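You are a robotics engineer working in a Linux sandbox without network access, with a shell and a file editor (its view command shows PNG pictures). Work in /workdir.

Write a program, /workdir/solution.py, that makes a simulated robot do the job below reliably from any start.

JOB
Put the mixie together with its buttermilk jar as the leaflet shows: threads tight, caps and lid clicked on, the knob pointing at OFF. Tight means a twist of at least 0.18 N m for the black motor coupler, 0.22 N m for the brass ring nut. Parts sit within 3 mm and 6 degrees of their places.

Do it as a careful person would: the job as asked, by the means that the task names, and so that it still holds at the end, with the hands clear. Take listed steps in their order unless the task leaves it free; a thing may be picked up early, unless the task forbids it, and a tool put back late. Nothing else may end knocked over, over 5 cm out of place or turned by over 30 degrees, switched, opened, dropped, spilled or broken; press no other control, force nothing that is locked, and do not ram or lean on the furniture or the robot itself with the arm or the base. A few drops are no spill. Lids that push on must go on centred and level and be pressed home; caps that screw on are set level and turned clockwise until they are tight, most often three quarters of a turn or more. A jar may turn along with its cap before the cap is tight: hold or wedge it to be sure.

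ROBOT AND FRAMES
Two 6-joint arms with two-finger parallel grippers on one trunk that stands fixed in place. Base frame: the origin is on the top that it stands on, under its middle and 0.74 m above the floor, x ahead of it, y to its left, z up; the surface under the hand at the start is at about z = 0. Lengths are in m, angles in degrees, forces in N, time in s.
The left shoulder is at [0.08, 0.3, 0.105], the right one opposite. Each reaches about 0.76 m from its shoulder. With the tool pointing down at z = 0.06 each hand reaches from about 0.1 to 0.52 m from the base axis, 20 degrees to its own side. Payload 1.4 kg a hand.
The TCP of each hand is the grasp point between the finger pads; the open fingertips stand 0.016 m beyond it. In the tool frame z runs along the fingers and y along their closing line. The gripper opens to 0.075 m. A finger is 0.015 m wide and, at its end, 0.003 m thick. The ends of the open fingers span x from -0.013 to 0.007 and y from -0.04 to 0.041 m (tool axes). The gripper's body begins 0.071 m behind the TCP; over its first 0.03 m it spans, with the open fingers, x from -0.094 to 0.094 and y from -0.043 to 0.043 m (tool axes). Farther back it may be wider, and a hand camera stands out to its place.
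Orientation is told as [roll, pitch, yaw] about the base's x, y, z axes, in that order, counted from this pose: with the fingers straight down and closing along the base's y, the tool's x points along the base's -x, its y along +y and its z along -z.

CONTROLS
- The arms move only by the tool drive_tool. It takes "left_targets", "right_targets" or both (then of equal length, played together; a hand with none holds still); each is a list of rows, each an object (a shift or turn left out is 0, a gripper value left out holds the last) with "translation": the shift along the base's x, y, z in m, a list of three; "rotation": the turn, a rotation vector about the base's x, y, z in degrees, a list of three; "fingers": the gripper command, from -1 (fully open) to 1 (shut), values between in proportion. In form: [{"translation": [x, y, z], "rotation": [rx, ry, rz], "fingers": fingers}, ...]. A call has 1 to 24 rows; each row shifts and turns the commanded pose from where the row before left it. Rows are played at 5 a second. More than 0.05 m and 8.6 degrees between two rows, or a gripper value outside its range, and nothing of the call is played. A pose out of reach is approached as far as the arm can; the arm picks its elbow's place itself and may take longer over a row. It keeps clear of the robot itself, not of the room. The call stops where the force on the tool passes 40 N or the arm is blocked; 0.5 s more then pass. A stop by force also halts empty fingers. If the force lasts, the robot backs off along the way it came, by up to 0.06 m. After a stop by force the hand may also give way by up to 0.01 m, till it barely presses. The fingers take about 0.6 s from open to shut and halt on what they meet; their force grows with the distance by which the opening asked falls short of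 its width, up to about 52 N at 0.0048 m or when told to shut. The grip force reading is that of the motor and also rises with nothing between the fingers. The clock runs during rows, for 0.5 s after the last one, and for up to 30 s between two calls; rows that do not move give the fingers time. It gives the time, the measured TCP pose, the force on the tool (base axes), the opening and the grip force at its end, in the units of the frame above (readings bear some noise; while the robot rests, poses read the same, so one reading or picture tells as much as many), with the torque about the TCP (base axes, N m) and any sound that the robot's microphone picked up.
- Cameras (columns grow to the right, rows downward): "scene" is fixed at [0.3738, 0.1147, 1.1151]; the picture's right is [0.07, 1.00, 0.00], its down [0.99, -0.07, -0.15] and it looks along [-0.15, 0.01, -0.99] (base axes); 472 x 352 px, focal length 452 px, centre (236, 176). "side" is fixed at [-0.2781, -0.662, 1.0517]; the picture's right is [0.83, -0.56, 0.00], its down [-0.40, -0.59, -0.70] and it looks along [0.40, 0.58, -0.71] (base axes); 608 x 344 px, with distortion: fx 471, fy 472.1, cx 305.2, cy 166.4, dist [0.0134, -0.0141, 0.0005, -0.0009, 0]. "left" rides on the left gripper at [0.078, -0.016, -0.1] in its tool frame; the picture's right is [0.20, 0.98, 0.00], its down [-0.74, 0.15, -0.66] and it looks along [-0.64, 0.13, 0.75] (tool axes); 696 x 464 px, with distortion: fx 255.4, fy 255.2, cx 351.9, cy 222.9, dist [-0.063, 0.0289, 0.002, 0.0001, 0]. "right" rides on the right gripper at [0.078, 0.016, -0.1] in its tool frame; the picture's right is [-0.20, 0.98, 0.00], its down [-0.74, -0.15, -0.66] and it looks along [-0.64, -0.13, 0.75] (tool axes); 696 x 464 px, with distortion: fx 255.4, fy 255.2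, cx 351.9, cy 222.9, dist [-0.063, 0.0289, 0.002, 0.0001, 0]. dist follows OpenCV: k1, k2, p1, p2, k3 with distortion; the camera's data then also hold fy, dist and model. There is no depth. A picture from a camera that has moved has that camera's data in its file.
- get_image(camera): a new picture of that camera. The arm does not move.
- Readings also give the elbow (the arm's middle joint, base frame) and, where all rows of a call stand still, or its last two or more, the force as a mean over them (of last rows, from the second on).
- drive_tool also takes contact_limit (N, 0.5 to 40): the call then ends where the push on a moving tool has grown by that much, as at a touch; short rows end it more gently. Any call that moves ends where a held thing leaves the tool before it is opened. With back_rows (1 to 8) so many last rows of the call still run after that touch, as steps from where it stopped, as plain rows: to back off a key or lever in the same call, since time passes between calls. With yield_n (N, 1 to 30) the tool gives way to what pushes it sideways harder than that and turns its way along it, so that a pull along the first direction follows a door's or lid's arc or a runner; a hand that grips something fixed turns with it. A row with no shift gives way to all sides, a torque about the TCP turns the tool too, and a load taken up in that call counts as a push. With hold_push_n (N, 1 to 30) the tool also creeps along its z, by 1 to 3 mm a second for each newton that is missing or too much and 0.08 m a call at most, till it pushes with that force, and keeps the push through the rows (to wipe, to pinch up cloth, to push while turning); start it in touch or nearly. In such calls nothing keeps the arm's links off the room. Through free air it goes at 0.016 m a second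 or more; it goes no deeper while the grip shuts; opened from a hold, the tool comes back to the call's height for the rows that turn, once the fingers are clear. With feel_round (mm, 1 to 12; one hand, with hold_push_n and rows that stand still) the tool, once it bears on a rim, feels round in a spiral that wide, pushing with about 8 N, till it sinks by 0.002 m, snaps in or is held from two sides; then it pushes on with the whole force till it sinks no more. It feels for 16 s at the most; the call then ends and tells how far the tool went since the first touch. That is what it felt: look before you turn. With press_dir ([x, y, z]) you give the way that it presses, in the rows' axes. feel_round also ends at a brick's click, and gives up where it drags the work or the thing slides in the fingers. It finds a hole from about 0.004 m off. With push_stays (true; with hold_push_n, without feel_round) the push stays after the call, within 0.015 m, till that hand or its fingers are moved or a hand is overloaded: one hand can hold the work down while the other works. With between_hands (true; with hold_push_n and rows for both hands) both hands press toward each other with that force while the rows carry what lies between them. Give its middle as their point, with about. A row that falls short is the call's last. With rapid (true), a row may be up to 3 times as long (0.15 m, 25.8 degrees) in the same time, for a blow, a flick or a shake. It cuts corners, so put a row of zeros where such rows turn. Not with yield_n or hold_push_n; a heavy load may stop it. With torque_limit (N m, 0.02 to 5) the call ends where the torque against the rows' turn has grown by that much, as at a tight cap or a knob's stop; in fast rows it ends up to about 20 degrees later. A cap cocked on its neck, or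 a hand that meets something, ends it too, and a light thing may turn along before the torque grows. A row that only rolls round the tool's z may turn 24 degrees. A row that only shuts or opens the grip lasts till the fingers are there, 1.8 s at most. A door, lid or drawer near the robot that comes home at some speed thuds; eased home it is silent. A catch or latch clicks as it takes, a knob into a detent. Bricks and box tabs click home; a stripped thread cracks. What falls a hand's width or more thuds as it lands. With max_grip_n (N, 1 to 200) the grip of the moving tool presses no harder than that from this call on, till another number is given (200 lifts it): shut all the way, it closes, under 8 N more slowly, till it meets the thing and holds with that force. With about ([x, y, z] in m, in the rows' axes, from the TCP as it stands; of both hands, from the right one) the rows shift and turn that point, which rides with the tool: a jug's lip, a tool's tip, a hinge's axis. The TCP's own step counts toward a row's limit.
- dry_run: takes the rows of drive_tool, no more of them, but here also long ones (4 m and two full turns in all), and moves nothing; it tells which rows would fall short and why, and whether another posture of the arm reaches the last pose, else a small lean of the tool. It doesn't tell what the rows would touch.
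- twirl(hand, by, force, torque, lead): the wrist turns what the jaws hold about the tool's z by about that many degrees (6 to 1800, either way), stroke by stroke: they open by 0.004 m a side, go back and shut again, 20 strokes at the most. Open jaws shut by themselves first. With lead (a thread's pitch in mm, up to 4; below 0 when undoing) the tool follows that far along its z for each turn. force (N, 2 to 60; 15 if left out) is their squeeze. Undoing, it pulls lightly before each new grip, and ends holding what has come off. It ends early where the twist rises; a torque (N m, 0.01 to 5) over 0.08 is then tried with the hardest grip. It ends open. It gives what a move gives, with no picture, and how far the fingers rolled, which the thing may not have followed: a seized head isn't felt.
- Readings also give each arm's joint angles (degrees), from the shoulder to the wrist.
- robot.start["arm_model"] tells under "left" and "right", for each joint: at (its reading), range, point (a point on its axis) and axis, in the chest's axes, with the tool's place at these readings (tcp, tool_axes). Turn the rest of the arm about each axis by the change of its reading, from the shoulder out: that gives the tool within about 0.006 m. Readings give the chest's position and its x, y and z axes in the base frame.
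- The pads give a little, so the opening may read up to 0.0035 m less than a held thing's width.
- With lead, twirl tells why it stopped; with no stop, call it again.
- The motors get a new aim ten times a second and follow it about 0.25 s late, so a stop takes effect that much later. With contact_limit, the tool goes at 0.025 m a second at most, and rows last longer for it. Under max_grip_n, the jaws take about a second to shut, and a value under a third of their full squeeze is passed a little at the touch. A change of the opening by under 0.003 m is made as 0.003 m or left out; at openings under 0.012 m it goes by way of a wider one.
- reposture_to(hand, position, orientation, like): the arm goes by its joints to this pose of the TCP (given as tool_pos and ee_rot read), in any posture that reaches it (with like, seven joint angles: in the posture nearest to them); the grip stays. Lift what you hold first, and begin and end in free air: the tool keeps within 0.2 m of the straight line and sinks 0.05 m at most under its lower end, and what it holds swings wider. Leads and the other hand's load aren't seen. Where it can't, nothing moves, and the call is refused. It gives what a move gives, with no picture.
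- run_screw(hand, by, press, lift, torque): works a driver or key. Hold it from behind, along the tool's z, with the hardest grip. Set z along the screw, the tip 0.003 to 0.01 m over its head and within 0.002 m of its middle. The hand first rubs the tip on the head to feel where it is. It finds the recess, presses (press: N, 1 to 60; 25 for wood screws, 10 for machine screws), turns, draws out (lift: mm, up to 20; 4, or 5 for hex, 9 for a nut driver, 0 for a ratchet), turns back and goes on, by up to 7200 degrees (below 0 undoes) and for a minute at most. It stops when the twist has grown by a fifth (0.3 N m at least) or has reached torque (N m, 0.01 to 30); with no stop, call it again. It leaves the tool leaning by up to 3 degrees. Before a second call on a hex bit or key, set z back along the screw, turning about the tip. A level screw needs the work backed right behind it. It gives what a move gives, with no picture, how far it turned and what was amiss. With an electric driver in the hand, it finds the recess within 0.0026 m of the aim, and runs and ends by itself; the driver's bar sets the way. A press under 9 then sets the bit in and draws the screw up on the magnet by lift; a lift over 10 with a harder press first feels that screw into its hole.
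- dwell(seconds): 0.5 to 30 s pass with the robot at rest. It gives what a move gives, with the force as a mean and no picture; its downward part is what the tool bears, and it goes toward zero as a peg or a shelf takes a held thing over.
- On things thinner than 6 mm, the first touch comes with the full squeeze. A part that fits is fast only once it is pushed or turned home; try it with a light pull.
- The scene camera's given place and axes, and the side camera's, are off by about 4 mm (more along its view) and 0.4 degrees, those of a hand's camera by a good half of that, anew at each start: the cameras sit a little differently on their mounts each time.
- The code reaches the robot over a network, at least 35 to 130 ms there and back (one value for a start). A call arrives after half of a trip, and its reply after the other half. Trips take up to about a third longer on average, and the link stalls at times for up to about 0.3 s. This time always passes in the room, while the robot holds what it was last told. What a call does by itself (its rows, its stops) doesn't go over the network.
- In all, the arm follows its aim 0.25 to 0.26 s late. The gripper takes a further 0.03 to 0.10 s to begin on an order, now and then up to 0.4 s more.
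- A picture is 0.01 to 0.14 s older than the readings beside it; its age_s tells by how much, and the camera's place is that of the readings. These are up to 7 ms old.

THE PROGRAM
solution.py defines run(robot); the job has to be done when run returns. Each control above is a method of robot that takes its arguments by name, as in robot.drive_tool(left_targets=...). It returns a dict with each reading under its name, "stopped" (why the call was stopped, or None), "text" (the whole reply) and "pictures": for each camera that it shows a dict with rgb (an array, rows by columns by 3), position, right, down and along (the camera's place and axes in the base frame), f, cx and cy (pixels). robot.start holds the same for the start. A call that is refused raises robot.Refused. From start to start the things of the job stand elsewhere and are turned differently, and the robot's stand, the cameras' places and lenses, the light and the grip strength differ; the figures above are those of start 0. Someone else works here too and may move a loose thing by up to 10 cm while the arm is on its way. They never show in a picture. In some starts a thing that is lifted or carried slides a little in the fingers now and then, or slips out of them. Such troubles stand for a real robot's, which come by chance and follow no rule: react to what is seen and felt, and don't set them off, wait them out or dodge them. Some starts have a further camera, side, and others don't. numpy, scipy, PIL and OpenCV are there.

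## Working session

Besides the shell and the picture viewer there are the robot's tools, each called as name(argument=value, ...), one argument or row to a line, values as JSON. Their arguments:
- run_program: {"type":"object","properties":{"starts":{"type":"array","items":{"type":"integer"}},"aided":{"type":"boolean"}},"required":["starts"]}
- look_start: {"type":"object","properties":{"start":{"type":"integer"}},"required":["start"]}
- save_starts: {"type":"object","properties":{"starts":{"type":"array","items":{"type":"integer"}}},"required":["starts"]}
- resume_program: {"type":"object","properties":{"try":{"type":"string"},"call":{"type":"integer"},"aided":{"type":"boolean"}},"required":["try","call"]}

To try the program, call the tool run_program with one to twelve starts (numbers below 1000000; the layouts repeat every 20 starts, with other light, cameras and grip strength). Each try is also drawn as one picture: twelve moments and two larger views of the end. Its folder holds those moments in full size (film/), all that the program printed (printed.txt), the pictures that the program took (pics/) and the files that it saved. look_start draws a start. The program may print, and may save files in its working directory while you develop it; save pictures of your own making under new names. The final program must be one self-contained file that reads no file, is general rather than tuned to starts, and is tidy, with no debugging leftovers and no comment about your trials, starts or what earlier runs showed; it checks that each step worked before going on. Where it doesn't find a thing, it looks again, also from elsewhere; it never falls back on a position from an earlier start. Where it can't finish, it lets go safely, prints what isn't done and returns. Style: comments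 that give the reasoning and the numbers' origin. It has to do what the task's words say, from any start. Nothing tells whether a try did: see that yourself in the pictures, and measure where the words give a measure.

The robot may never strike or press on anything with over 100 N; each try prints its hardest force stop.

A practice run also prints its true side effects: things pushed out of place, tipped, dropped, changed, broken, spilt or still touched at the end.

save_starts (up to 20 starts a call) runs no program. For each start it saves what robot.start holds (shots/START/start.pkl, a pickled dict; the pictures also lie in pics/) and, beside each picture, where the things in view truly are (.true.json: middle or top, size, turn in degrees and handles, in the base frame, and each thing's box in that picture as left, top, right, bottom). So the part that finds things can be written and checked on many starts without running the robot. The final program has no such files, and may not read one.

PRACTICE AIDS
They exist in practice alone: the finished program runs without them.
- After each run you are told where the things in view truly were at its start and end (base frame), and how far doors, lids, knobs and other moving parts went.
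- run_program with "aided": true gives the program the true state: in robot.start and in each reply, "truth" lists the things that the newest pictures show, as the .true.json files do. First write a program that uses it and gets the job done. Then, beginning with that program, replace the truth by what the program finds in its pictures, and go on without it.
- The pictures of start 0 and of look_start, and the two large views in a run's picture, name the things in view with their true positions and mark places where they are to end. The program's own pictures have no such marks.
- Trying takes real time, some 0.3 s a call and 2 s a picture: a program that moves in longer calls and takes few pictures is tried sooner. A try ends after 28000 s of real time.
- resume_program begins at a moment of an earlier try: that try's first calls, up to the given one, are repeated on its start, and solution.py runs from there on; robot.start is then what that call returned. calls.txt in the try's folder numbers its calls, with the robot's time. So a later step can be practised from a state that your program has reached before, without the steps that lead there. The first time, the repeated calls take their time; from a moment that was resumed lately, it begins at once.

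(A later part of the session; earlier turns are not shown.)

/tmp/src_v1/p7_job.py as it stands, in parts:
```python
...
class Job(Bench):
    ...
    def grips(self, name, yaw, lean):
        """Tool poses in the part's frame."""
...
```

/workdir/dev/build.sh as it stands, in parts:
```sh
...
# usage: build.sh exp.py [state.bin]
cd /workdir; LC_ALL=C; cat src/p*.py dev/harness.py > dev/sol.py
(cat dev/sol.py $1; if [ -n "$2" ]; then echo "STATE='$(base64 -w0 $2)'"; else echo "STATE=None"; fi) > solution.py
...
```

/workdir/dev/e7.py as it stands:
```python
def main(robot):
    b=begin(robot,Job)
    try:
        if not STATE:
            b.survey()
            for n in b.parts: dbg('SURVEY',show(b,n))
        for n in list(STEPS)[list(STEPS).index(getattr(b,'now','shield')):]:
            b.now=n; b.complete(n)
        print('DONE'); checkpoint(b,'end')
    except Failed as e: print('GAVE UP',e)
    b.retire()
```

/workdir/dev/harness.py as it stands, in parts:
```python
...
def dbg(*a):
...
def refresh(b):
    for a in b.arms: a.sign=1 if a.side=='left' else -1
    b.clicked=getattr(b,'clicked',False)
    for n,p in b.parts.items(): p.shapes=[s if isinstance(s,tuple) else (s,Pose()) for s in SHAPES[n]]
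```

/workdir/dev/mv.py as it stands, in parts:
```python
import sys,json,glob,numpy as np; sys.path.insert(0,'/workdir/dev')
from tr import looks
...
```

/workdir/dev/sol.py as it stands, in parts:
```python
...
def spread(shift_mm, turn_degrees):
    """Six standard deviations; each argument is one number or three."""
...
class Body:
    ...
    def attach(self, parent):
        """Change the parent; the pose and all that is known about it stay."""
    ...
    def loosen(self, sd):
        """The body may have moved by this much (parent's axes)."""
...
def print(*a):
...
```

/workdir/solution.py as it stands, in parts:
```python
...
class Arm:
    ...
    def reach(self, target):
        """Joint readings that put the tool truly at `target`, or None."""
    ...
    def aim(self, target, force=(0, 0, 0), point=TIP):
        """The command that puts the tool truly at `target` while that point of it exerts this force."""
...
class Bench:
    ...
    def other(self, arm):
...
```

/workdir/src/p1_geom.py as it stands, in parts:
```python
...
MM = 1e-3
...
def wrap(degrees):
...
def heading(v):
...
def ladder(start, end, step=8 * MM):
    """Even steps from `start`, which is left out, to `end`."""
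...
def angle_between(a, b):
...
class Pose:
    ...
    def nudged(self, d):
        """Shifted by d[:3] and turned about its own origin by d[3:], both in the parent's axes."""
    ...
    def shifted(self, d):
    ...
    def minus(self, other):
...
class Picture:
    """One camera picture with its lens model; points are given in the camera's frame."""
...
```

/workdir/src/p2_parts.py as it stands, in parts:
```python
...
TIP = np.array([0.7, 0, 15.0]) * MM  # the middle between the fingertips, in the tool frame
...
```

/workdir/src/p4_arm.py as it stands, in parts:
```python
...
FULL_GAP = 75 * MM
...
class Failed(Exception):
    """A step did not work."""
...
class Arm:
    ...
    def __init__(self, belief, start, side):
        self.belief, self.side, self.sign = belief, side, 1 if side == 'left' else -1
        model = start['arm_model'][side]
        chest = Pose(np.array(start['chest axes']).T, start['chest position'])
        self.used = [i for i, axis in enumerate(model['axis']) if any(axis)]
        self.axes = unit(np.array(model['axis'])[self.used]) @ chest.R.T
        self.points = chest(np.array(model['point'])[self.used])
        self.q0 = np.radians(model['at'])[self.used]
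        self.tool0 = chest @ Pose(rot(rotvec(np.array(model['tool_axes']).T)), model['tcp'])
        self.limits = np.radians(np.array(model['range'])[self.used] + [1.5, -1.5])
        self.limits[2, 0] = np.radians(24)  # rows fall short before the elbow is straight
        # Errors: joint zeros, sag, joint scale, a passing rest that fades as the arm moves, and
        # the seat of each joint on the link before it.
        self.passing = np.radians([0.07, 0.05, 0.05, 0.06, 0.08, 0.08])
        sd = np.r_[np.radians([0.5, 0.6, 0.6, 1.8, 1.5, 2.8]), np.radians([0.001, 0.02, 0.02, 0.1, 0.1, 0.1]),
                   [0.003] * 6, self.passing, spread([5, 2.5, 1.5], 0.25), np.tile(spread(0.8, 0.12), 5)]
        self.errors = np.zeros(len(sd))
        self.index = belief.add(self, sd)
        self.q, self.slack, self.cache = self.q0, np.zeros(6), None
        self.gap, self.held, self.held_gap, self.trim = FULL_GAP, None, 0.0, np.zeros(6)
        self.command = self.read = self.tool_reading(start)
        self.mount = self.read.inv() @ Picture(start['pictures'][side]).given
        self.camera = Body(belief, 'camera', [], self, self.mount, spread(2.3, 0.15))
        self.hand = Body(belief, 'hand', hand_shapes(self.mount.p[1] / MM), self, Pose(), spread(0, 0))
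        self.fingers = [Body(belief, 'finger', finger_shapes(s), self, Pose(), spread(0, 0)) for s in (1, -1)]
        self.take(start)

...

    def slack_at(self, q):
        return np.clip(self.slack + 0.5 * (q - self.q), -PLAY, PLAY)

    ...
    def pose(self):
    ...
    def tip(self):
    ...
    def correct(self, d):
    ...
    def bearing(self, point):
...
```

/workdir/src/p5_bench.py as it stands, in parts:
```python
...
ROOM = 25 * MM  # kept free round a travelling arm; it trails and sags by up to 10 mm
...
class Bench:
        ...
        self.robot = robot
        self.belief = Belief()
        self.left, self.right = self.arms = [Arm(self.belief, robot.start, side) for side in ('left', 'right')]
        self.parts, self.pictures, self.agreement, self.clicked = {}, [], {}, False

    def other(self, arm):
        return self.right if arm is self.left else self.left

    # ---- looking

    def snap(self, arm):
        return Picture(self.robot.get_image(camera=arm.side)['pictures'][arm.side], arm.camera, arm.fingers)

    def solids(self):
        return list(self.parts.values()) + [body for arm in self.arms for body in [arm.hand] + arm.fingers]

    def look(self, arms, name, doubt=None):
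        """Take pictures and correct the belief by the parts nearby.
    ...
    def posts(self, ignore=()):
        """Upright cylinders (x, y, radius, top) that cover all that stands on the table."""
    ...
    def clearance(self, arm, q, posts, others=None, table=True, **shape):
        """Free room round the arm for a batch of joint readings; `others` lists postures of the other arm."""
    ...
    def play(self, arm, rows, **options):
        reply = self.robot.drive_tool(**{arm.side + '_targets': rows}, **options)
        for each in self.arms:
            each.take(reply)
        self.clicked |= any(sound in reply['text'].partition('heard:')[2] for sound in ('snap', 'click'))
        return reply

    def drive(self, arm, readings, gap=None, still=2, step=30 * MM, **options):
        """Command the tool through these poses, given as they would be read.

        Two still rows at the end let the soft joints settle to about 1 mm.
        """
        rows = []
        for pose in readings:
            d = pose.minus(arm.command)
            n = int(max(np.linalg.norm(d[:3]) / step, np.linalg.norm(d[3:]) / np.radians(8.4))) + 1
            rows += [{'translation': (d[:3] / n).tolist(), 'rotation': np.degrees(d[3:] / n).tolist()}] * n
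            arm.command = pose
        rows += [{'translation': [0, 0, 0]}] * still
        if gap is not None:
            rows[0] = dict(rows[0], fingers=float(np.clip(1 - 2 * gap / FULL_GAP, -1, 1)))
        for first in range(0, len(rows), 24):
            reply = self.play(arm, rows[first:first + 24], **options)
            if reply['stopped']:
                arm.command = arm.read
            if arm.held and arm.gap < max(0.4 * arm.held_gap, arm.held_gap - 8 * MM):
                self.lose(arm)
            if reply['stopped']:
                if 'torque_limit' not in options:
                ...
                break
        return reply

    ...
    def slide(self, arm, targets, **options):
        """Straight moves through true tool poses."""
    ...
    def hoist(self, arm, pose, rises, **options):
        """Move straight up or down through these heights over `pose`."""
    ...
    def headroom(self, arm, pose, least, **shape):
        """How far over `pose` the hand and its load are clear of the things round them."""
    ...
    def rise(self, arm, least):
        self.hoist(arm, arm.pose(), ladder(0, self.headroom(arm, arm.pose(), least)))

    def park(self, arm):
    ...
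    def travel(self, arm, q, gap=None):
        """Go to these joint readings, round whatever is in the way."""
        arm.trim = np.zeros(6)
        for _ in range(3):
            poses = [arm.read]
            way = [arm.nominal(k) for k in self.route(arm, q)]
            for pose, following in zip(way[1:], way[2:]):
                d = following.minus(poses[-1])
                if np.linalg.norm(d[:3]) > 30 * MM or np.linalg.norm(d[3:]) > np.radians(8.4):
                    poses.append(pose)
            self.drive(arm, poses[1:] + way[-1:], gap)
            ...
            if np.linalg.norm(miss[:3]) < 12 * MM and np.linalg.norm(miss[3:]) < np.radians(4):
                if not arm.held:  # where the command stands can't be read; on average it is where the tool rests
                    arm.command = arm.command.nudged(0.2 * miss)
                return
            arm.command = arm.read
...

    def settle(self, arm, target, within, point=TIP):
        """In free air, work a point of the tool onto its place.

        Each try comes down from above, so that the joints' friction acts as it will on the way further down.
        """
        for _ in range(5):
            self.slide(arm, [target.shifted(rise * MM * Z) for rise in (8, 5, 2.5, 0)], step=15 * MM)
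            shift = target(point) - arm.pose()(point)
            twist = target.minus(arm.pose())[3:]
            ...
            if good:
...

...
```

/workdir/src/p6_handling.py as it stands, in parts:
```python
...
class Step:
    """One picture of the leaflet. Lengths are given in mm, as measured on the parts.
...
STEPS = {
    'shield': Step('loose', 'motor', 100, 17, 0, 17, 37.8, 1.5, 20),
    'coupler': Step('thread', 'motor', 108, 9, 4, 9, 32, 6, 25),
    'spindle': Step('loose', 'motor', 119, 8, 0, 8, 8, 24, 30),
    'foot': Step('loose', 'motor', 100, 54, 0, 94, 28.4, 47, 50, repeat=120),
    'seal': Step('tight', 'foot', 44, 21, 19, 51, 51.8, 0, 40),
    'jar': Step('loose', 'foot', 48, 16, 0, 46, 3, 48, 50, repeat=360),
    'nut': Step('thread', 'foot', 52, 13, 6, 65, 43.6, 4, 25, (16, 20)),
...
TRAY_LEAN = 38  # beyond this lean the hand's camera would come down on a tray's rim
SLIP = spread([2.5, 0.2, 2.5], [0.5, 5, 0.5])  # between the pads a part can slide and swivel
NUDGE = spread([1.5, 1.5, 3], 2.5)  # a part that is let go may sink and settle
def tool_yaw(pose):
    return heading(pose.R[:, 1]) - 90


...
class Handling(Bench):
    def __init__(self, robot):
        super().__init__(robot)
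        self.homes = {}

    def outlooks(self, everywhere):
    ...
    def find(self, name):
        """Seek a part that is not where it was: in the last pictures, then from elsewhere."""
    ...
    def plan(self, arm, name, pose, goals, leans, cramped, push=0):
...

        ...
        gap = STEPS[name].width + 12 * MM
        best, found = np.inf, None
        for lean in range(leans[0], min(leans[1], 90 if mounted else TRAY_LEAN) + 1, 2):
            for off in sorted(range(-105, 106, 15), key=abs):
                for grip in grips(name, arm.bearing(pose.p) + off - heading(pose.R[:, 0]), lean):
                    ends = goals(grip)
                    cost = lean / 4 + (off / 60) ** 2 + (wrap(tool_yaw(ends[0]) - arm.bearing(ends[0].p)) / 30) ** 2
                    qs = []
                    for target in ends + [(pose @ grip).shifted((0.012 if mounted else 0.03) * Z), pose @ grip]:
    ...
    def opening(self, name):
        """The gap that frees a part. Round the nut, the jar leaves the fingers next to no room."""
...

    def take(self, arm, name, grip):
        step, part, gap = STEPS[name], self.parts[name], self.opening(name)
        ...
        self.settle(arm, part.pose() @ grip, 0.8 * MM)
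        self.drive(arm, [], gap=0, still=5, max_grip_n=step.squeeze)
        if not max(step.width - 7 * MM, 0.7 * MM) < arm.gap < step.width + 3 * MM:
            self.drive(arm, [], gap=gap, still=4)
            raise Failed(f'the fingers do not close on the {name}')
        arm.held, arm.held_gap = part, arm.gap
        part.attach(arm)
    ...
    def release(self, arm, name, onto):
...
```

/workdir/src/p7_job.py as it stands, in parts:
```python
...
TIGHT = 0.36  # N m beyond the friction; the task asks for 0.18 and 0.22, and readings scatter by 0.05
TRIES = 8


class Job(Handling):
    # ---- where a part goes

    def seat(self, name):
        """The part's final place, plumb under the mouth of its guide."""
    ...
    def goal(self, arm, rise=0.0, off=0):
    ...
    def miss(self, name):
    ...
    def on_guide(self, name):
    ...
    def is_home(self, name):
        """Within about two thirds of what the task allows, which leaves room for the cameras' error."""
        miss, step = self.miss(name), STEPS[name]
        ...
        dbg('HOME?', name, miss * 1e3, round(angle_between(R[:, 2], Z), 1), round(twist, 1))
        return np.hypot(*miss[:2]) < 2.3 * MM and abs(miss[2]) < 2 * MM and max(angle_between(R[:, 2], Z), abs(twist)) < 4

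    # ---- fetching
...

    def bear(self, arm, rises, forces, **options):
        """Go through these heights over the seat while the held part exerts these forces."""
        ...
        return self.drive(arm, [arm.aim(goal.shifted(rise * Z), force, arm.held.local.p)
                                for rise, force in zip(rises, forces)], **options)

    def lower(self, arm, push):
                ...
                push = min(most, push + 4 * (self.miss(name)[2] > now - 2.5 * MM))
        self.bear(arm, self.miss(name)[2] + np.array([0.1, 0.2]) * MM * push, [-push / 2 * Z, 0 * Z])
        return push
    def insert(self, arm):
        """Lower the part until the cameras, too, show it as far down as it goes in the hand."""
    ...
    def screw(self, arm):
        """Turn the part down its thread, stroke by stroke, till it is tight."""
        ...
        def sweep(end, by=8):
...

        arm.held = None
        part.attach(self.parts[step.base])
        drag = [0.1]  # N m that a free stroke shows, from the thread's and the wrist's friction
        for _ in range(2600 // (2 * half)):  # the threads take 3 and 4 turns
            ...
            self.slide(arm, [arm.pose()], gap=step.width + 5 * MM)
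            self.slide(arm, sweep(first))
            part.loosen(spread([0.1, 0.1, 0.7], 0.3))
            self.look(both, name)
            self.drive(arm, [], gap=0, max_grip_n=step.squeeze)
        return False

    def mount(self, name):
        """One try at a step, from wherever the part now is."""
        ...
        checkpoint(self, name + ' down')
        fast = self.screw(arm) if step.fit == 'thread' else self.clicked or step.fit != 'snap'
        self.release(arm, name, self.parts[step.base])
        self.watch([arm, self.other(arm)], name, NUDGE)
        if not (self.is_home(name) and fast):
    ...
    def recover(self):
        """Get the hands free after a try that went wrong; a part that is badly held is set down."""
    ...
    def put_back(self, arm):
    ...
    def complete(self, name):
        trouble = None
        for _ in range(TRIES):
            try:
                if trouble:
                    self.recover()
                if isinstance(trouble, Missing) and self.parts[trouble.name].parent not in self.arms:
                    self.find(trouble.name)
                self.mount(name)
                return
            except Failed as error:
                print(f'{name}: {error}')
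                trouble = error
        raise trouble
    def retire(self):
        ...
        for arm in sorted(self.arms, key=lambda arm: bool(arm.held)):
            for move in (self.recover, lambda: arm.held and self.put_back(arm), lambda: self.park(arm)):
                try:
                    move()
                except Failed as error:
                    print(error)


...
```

```bash
cd /workdir && mkdir -p old && cp -r src old/src_019 && cat > /tmp/ed1.py <<'E'
def sub(path, *pairs):
    s=open(path).read()
    for a,b in zip(pairs[::2],pairs[1::2]):
        assert s.count(a)==1,(path,s.count(a),a)
        s=s.replace(a,b)
    open(path,'w').write(s)
E
cp /tmp/ed1.py dev/ed.py && cat > /tmp/e.py <<'E'
import sys; sys.path.insert(0,'/workdir/dev')
from ed import sub
sub('src/p4_arm.py',
"self.gap, self.held, self.held_gap, self.trim = FULL_GAP, None, 0.0, np.zeros(6)",
"self.gap, self.shut, self.held, self.held_gap, self.trim = FULL_GAP, False, None, 0.0, np.zeros(6)",
"    def slack_at(self, q):",
'''    def rest(self, trust):
        """Where the command stands can't be read; on average it is where the empty tool comes to rest."""
        self.command = self.command.nudged(trust * self.read.minus(self.command))

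    def slack_at(self, q):''')
sub('src/p5_bench.py',
'''        return Picture(self.robot.get_image(camera=arm.side)['pictures'][arm.side], arm.camera, arm.fingers)
''','''        reply = self.listen(self.robot.get_image(camera=arm.side))
        return Picture(reply['pictures'][arm.side], arm.camera, arm.fingers)
''',
'''    # ---- looking
''','''    def listen(self, reply):
        self.clicked |= any(sound in reply['text'].partition('heard:')[2] for sound in ('snap', 'click'))
        return reply

    # ---- looking
''',
'''        reply = self.robot.drive_tool(**{arm.side + '_targets': rows}, **options)
''','''        reply = self.listen(self.robot.drive_tool(**{arm.side + '_targets': rows}, **options))
''',
'''            each.take(reply)
        self.clicked |= any(sound in reply['text'].partition('heard:')[2] for sound in ('snap', 'click'))
''','''            each.take(reply)
''',
'''FULL_GAP, -1, 1)))
''','''FULL_GAP, -1, 1)))
            arm.shut = gap == 0
''',
'''        self.hoist(arm, arm.pose(), ladder(0, self.headroom(arm, arm.pose(), least)))
''','''        start = arm.pose()
        height = self.headroom(arm, start, least)
        self.hoist(arm, start, ladder(0, height))
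        if arm.tip()[2] - start(TIP)[2] < height - 16 * MM:
            self.slide(arm, [arm.pose()])
            raise Failed(f'the {arm.side} hand is caught')
''',
'''                if not arm.held:  # where the command stands can't be read; on average it is where the tool rests
                    arm.command = arm.command.nudged(0.2 * miss)
''','''                arm.rest(0 if arm.held else 0.2)
''',
'''    def settle(self, arm, target, within, point=TIP):
        """In free air, work a point of the tool onto its place.

        Each try comes down from above, so that the joints' friction acts as it will on the way further down.
        """
        for _ in range(5):
            self.slide(arm, [target.shifted(rise * MM * Z) for rise in (8, 5, 2.5, 0)], step=15 * MM)
''','''    def settle(self, arm, target, within, point=TIP, approach=None, hop=8 * MM):
        """In free air, work a point of the tool onto its place.

        Each try comes down from above, so that the joints' friction acts as it will on the way further down.
        """
        descent = [target.shifted(share * hop * Z) for share in (1, 0.62, 0.31, 0)]
        for way in [approach or descent] + [descent] * 4:
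            self.slide(arm, way, step=15 * MM)
''')
sub('src/p6_handling.py',
"    return heading(pose.R[:, 1]) - 90","    return wrap(heading(pose.R[:, 1]) - 90)",
"        self.homes = {}\n","        self.homes, self.attempt = {}, 0\n",
"        best, found = np.inf, None\n","        best, found = np.inf, None\n        liked = SIDES[self.attempt]\n",
'''                    cost = lean / 4 + (off / 60) ** 2 + (wrap(tool_yaw(ends[0]) - arm.bearing(ends[0].p)) / 30) ** 2
''','''                    askew = wrap(tool_yaw(ends[0]) - arm.bearing(ends[0].p))
                    cost = lean / 4 + ((off - liked) / 60) ** 2 + (askew / 30) ** 2
''',
"SLIP = spread(","SIDES = (0, 0, 60, -60, 0, 95, -95, 30)  # from which side each new try at a step prefers to take the part\nSLIP = spread(",
"'jar': Step('loose', 'foot', 48, 16, 0, 46,","'jar': Step('loose', 'foot', 48.7, 15.3, 0, 46,")
sub('src/p7_job.py',
"TRIES = 8\n","",
'''        """Within about two thirds of what the task allows, which leaves room for the cameras' error."""''',
'''        """Within less than the task allows, which leaves room for the cameras' error."""''',
'''        return np.hypot(*miss[:2]) < 2.3 * MM and abs(miss[2]) < 2 * MM and max(angle_between(R[:, 2], Z), abs(twist)) < 4
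''','''        return max(np.hypot(*miss[:2]), abs(miss[2])) < 2.5 * MM and max(angle_between(R[:, 2], Z), abs(twist)) < 4
''',
'''    def bear(self, arm, rises, forces, **options):''','''    def bear(self, arm, rises, forces, step=7 * MM):''',
'''zip(rises, forces)], **options)''','''zip(rises, forces)], step=step)''',
'''np.array([0.1, 0.2]) * MM * push, [-push / 2 * Z, 0 * Z])''','''np.array([0.08, 0.16]) * MM * push, [-push / 2 * Z, -Z])''',
'''        arm.held = None
        part.attach(self.parts[step.base])
''','''        arm.held = None
        part.attach(self.parts[step.base])
''',
'''            self.slide(arm, sweep(first))
            part.loosen(spread([0.1, 0.1, 0.7], 0.3))
            self.look(both, name)
            self.drive(arm, [], gap=0, max_grip_n=step.squeeze)
''','''            back = sweep(first)
            self.settle(arm, back[-1], 1.6 * MM, approach=back, hop=3 * MM)
            arm.rest(0.15)
            part.loosen(spread([0.1, 0.1, 0.7], 0.3))
            for below in ('foot', 'jar') * (name == 'nut'):
                self.parts[below].loosen(spread([0.1, 0.1, 0.05], [0.05, 0.05, 1]))
            self.look(both, name)
            if name == 'nut' and self.attempt < 4 and not self.is_home('jar'):
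                raise Undone('jar')
            self.clamp(arm, name)
''',
'''        fast = self.screw(arm) if step.fit == 'thread' else self.clicked or step.fit != 'snap'
        self.release(arm, name, self.parts[step.base])
''','''        # A click can go unheard; a part that has had the full push several times over is left to the cameras.
        fast = self.screw(arm) if step.fit == 'thread' else step.fit != 'snap' or self.clicked or self.attempt > 4
        if step.fit == 'loose':
            part.correct(np.r_[arm.pose().R.T @ Z * -self.miss(name)[2], 0, 0, 0])  # it sinks as it is let go
        self.release(arm, name, self.parts[step.base])
''',
'''            arm.trim = np.zeros(6)
            self.slide(arm, [arm.pose()])
            if self.clearance(arm, arm.q, self.posts(), []) < ROOM / 2:
                self.rise(arm, 0.02)
''','''            arm.trim = np.zeros(6)
            # What is on its guide stays there: pulling at it might lift or drag the whole mixie.
            if arm.held and (self.clicked or self.on_guide(arm.held.name)):
                self.release(arm, arm.held.name, self.parts[STEPS[arm.held.name].base])
            self.slide(arm, [arm.pose()], gap=arm.gap + 7 * MM if arm.shut and not arm.held else None, still=4)
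            if self.clearance(arm, arm.q, self.posts(), []) < ROOM / 2:
                self.rise(arm, 0.02)
''',
'''        trouble = None
        for _ in range(TRIES):
''','''        trouble, self.clicked = None, False
        for self.attempt in range(len(SIDES)):
''',
'''                    self.find(trouble.name)
''','''                    self.find(trouble.name)
                if isinstance(trouble, Undone):
                    self.mount(trouble.name)
''',
'''            for move in (self.recover, lambda: arm.held and self.put_back(arm), lambda: self.park(arm)):
                try:
                    move()
                except Failed as error:
                    print(error)
''','''            try:
                self.recover()
                if arm.held:
                    self.put_back(arm)
                self.park(arm)
            except (Failed, self.robot.Refused) as error:
                print(f'The {arm.side} hand is not put away: {error}.')
''',
'''

class Job(Handling):''','''

class Undone(Failed):
    def __init__(self, name):
        super().__init__(f'the {name} has left its place')
        self.name = name


class Job(Handling):''')
sub('src/p6_handling.py',
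'''        self.drive(arm, [], gap=0, still=5, max_grip_n=step.squeeze)
        if not max(step.width - 7 * MM, 0.7 * MM) < arm.gap < step.width + 3 * MM:
            self.drive(arm, [], gap=gap, still=4)
            raise Failed(f'the fingers do not close on the {name}')
''','''        self.clamp(arm, name)
''',
'''    def take(self, arm, name, grip):''','''    def clamp(self, arm, name):
        step = STEPS[name]
        self.drive(arm, [], gap=0, still=4, max_grip_n=step.squeeze)
        if not max(step.width - 7 * MM, 0.7 * MM) < arm.gap < step.width + 3 * MM:
            self.drive(arm, [], gap=self.opening(name), still=4)
            raise Failed(f'the fingers do not close on the {name}')

    def take(self, arm, name, grip):''')
E
python3 /tmp/e.py && sed -n '/def screw/,/def mount/p' src/p7_job.py; n=$(grep -n '^## stopper' runs/019_start4/calls.log | head -1 | cut -d: -f1); sed -n "$((n-32)),$((n+2))p" runs/019_start4/calls.log | grep '^#  lower\|grip' | tr '\n' ';' | sed 's/#  //g; s/  */ /g'; grep -h 'grip stopper\|grip cap\|grip lid' runs/019_start4/calls.log; grep -h -A1 'heard: snap' runs/019_start*/calls.log | grep lower | awk '{printf "%s/%s ", $(NF-1),$NF}'
```

```text
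    def screw(self, arm):
        """Turn the part down its thread, stroke by stroke, till it is tight."""
        part, both = arm.held, [arm, self.other(arm)]
        name, step = part.name, STEPS[part.name]
        half = next((half for half in range(56, 16, -8)
                     if all(arm.reach(self.goal(arm, 5 * MM, off)) is not None for off in (half, -half))), 16)
        first, last = arm.bearing(self.seat(name)) + np.array([half, -half])
        lean = angle_between(arm.pose().R[:, 2], -Z)

        def sweep(end, by=8):
            base = Pose(None, self.seat(name) + self.miss(name)[2] * Z)
            return [base @ grips(name, yaw, lean)[0] for yaw in ladder(tool_yaw(arm.pose()), end, by)]

        arm.held = None
        part.attach(self.parts[step.base])
        drag = [0.1]  # N m that a free stroke shows, from the thread's and the wrist's friction
        for _ in range(2600 // (2 * half)):  # the threads take 3 and 4 turns
            # With this light squeeze the pads slip before the thread can take harm.
            reply = self.drive(arm, [arm.aim(pose, -3 * Z) for pose in sweep(last)], still=0, torque_limit=0.25)
            dbg('stroke', round(tool_yaw(arm.pose()) - last), arm.torque * 10, bool(reply['stopped']))
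            if reply['stopped'] or arm.torque[2] > np.median(drag) + 0.17:
                for pose in sweep(last - 6, 2):
                    self.drive(arm, [arm.aim(pose, -2 * Z)], still=0, max_grip_n=48)
                    dbg('tighten', arm.torque * 10, round(tool_yaw(arm.pose()) - tool_yaw(pose), 1))
                    if arm.torque[2] > np.median(drag) + TIGHT:
                        return True
            else:
                drag.append(arm.torque[2])
            self.slide(arm, [arm.pose()], gap=step.width + 5 * MM)
            back = sweep(first)
            self.settle(arm, back[-1], 1.6 * MM, approach=back, hop=3 * MM)
            arm.rest(0.15)
            part.loosen(spread([0.1, 0.1, 0.7], 0.3))
            for below in ('foot', 'jar') * (name == 'nut'):
                self.parts[below].loosen(spread([0.1, 0.1, 0.05], [0.05, 0.05, 1]))
            self.look(both, name)
            if name == 'nut' and self.attempt < 4 and not self.is_home('jar'):
                raise Undone('jar')
            self.clamp(arm, name)
        return False

    def mount(self, name):
lower [ 0.2 -0.1 1.3] 0 3;lower [-0.8 -0.7 0.2] 4 5;lower [-0.7 -0.8 -0.6] 8 5;lower [-1.5 -1.3 -1.7] 12 14;lower [-2.2 -2.5 -2.6] 16 16;lower [-2.7 -3.5 -5.1] 20 20;lower [-2.8 -3.1 -5.9] 20 19;lower [-2.8 -2.9 -8.5] 22 22;lower [-2.6 -2.3 -9.9] 22 22;#  grip cap left -63 36
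#  grip lid left -31 32
#  grip stopper right 6 36
#  grip stopper left -38 26
20/20 20/19 20/19 12/16 16/18 20/20 16/17 16/21 12/13 20/20 20/20 16/20 16/18 24/23 20/19 12/16 16/16 20/20 20/20 20/24 12/15 20/19 20/20 20/23 
```

```bash
cd /workdir && cat > /tmp/e.py <<'E'
import sys,re; sys.path.insert(0,'/workdir/dev')
from ed import sub
s=open('src/p7_job.py').read()
a=s.index('    def screw(self, arm):'); b=s.index('    def mount(self, name):')
s=s[:a]+'''    def sweep(self, arm, name, lean, end, by=8):
        """Tool poses round a mounted part, from the present heading to `end`."""
        base = Pose(None, self.seat(name) + self.miss(name)[2] * Z)
        return [base @ grips(name, yaw, lean)[0] for yaw in ladder(tool_yaw(arm.pose()), end, by)]

    def stroke(self, arm, name, lean, end, drag):
        """Turn the clamped part clockwise; tells whether it came tight. `drag` collects the free strokes' twist."""
        # With this light squeeze the pads slip before the thread can take harm.
        poses = self.sweep(arm, name, lean, end)
        reply = self.drive(arm, [arm.aim(pose, -3 * Z) for pose in poses], still=0, torque_limit=0.25)
        dbg('stroke', round(tool_yaw(arm.pose()) - end), arm.torque * 10, bool(reply['stopped']))
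        if not reply['stopped'] and arm.torque[2] < np.median(drag) + TIGHT / 2:
            drag.append(arm.torque[2])
            return False
        for pose in self.sweep(arm, name, lean, end - 6, 2):  # each 2 degrees add up to 0.15 N m
            self.drive(arm, [arm.aim(pose, -2 * Z)], still=0, max_grip_n=48)
            dbg('tighten', arm.torque * 10, round(tool_yaw(arm.pose()) - tool_yaw(pose), 1))
            if arm.torque[2] > np.median(drag) + TIGHT:
                return True
        return False

    def screw(self, arm):
        """Turn the part down its thread, stroke by stroke, till it is tight."""
        part, name = arm.held, arm.held.name
        half = next((half for half in range(56, 16, -8)
                     if all(arm.reach(self.goal(arm, 5 * MM, off)) is not None for off in (half, -half))), 16)
        first, last = arm.bearing(self.seat(name)) + np.array([half, -half])
        lean = angle_between(arm.pose().R[:, 2], -Z)
        arm.held = None
        part.attach(self.parts[STEPS[name].base])
        drag, was_tight = [0.1], False  # the thread's and the wrist's friction show as about 0.1 N m
        for _ in range(2800 // (2 * half)):  # the threads take 3 and 4 turns
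            tight = self.stroke(arm, name, lean, last, drag)
            # The hand may have met something; only a twist that comes back after a new grip is the thread's.
            if tight and was_tight and tool_yaw(arm.pose()) > first - 35:
                return True
            was_tight = tight
            self.slide(arm, [arm.pose()], gap=STEPS[name].width + 5 * MM)
            back = self.sweep(arm, name, lean, first)
            self.settle(arm, back[-1], 1.6 * MM, approach=back, hop=3 * MM)
            arm.rest(0.15)
            part.loosen(spread([0.1, 0.1, 0.7], 0.3))
            for dragged in ('foot', 'jar') * (name == 'nut'):
                self.parts[dragged].loosen(spread([0.1, 0.1, 0.05], [0.05, 0.05, 1]))
            self.look([arm, self.other(arm)], name)
            if name == 'nut' and not tight and self.attempt < 4 and not self.is_home('jar'):
                raise Undone('jar')
            self.clamp(arm, name)
        return False

'''+s[b:]
open('src/p7_job.py','w').write(s)
sub('dev/harness.py',"    b.clicked=getattr(b,'clicked',False)\n","    b.clicked=getattr(b,'clicked',False); b.attempt=getattr(b,'attempt',0)\n    for a in b.arms: a.shut=getattr(a,'shut',bool(a.held))\n")
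E
python3 /tmp/e.py && grep -n "def ladder" -A6 src/p1_geom.py && dev/build.sh dev/e7.py; python3 -m pyflakes solution.py 2>/dev/null | head
```

```text
46:def ladder(start, end, step=8 * MM):
47-    """Even steps from `start`, which is left out, to `end`."""
48-    return np.linspace(start, end, int(abs(end - start) / step) + 2)[1:]
49-
50-
51-def angle_between(a, b):
52-    return float(np.degrees(np.arccos(np.clip(unit(a) @ unit(b), -1, 1))))
```

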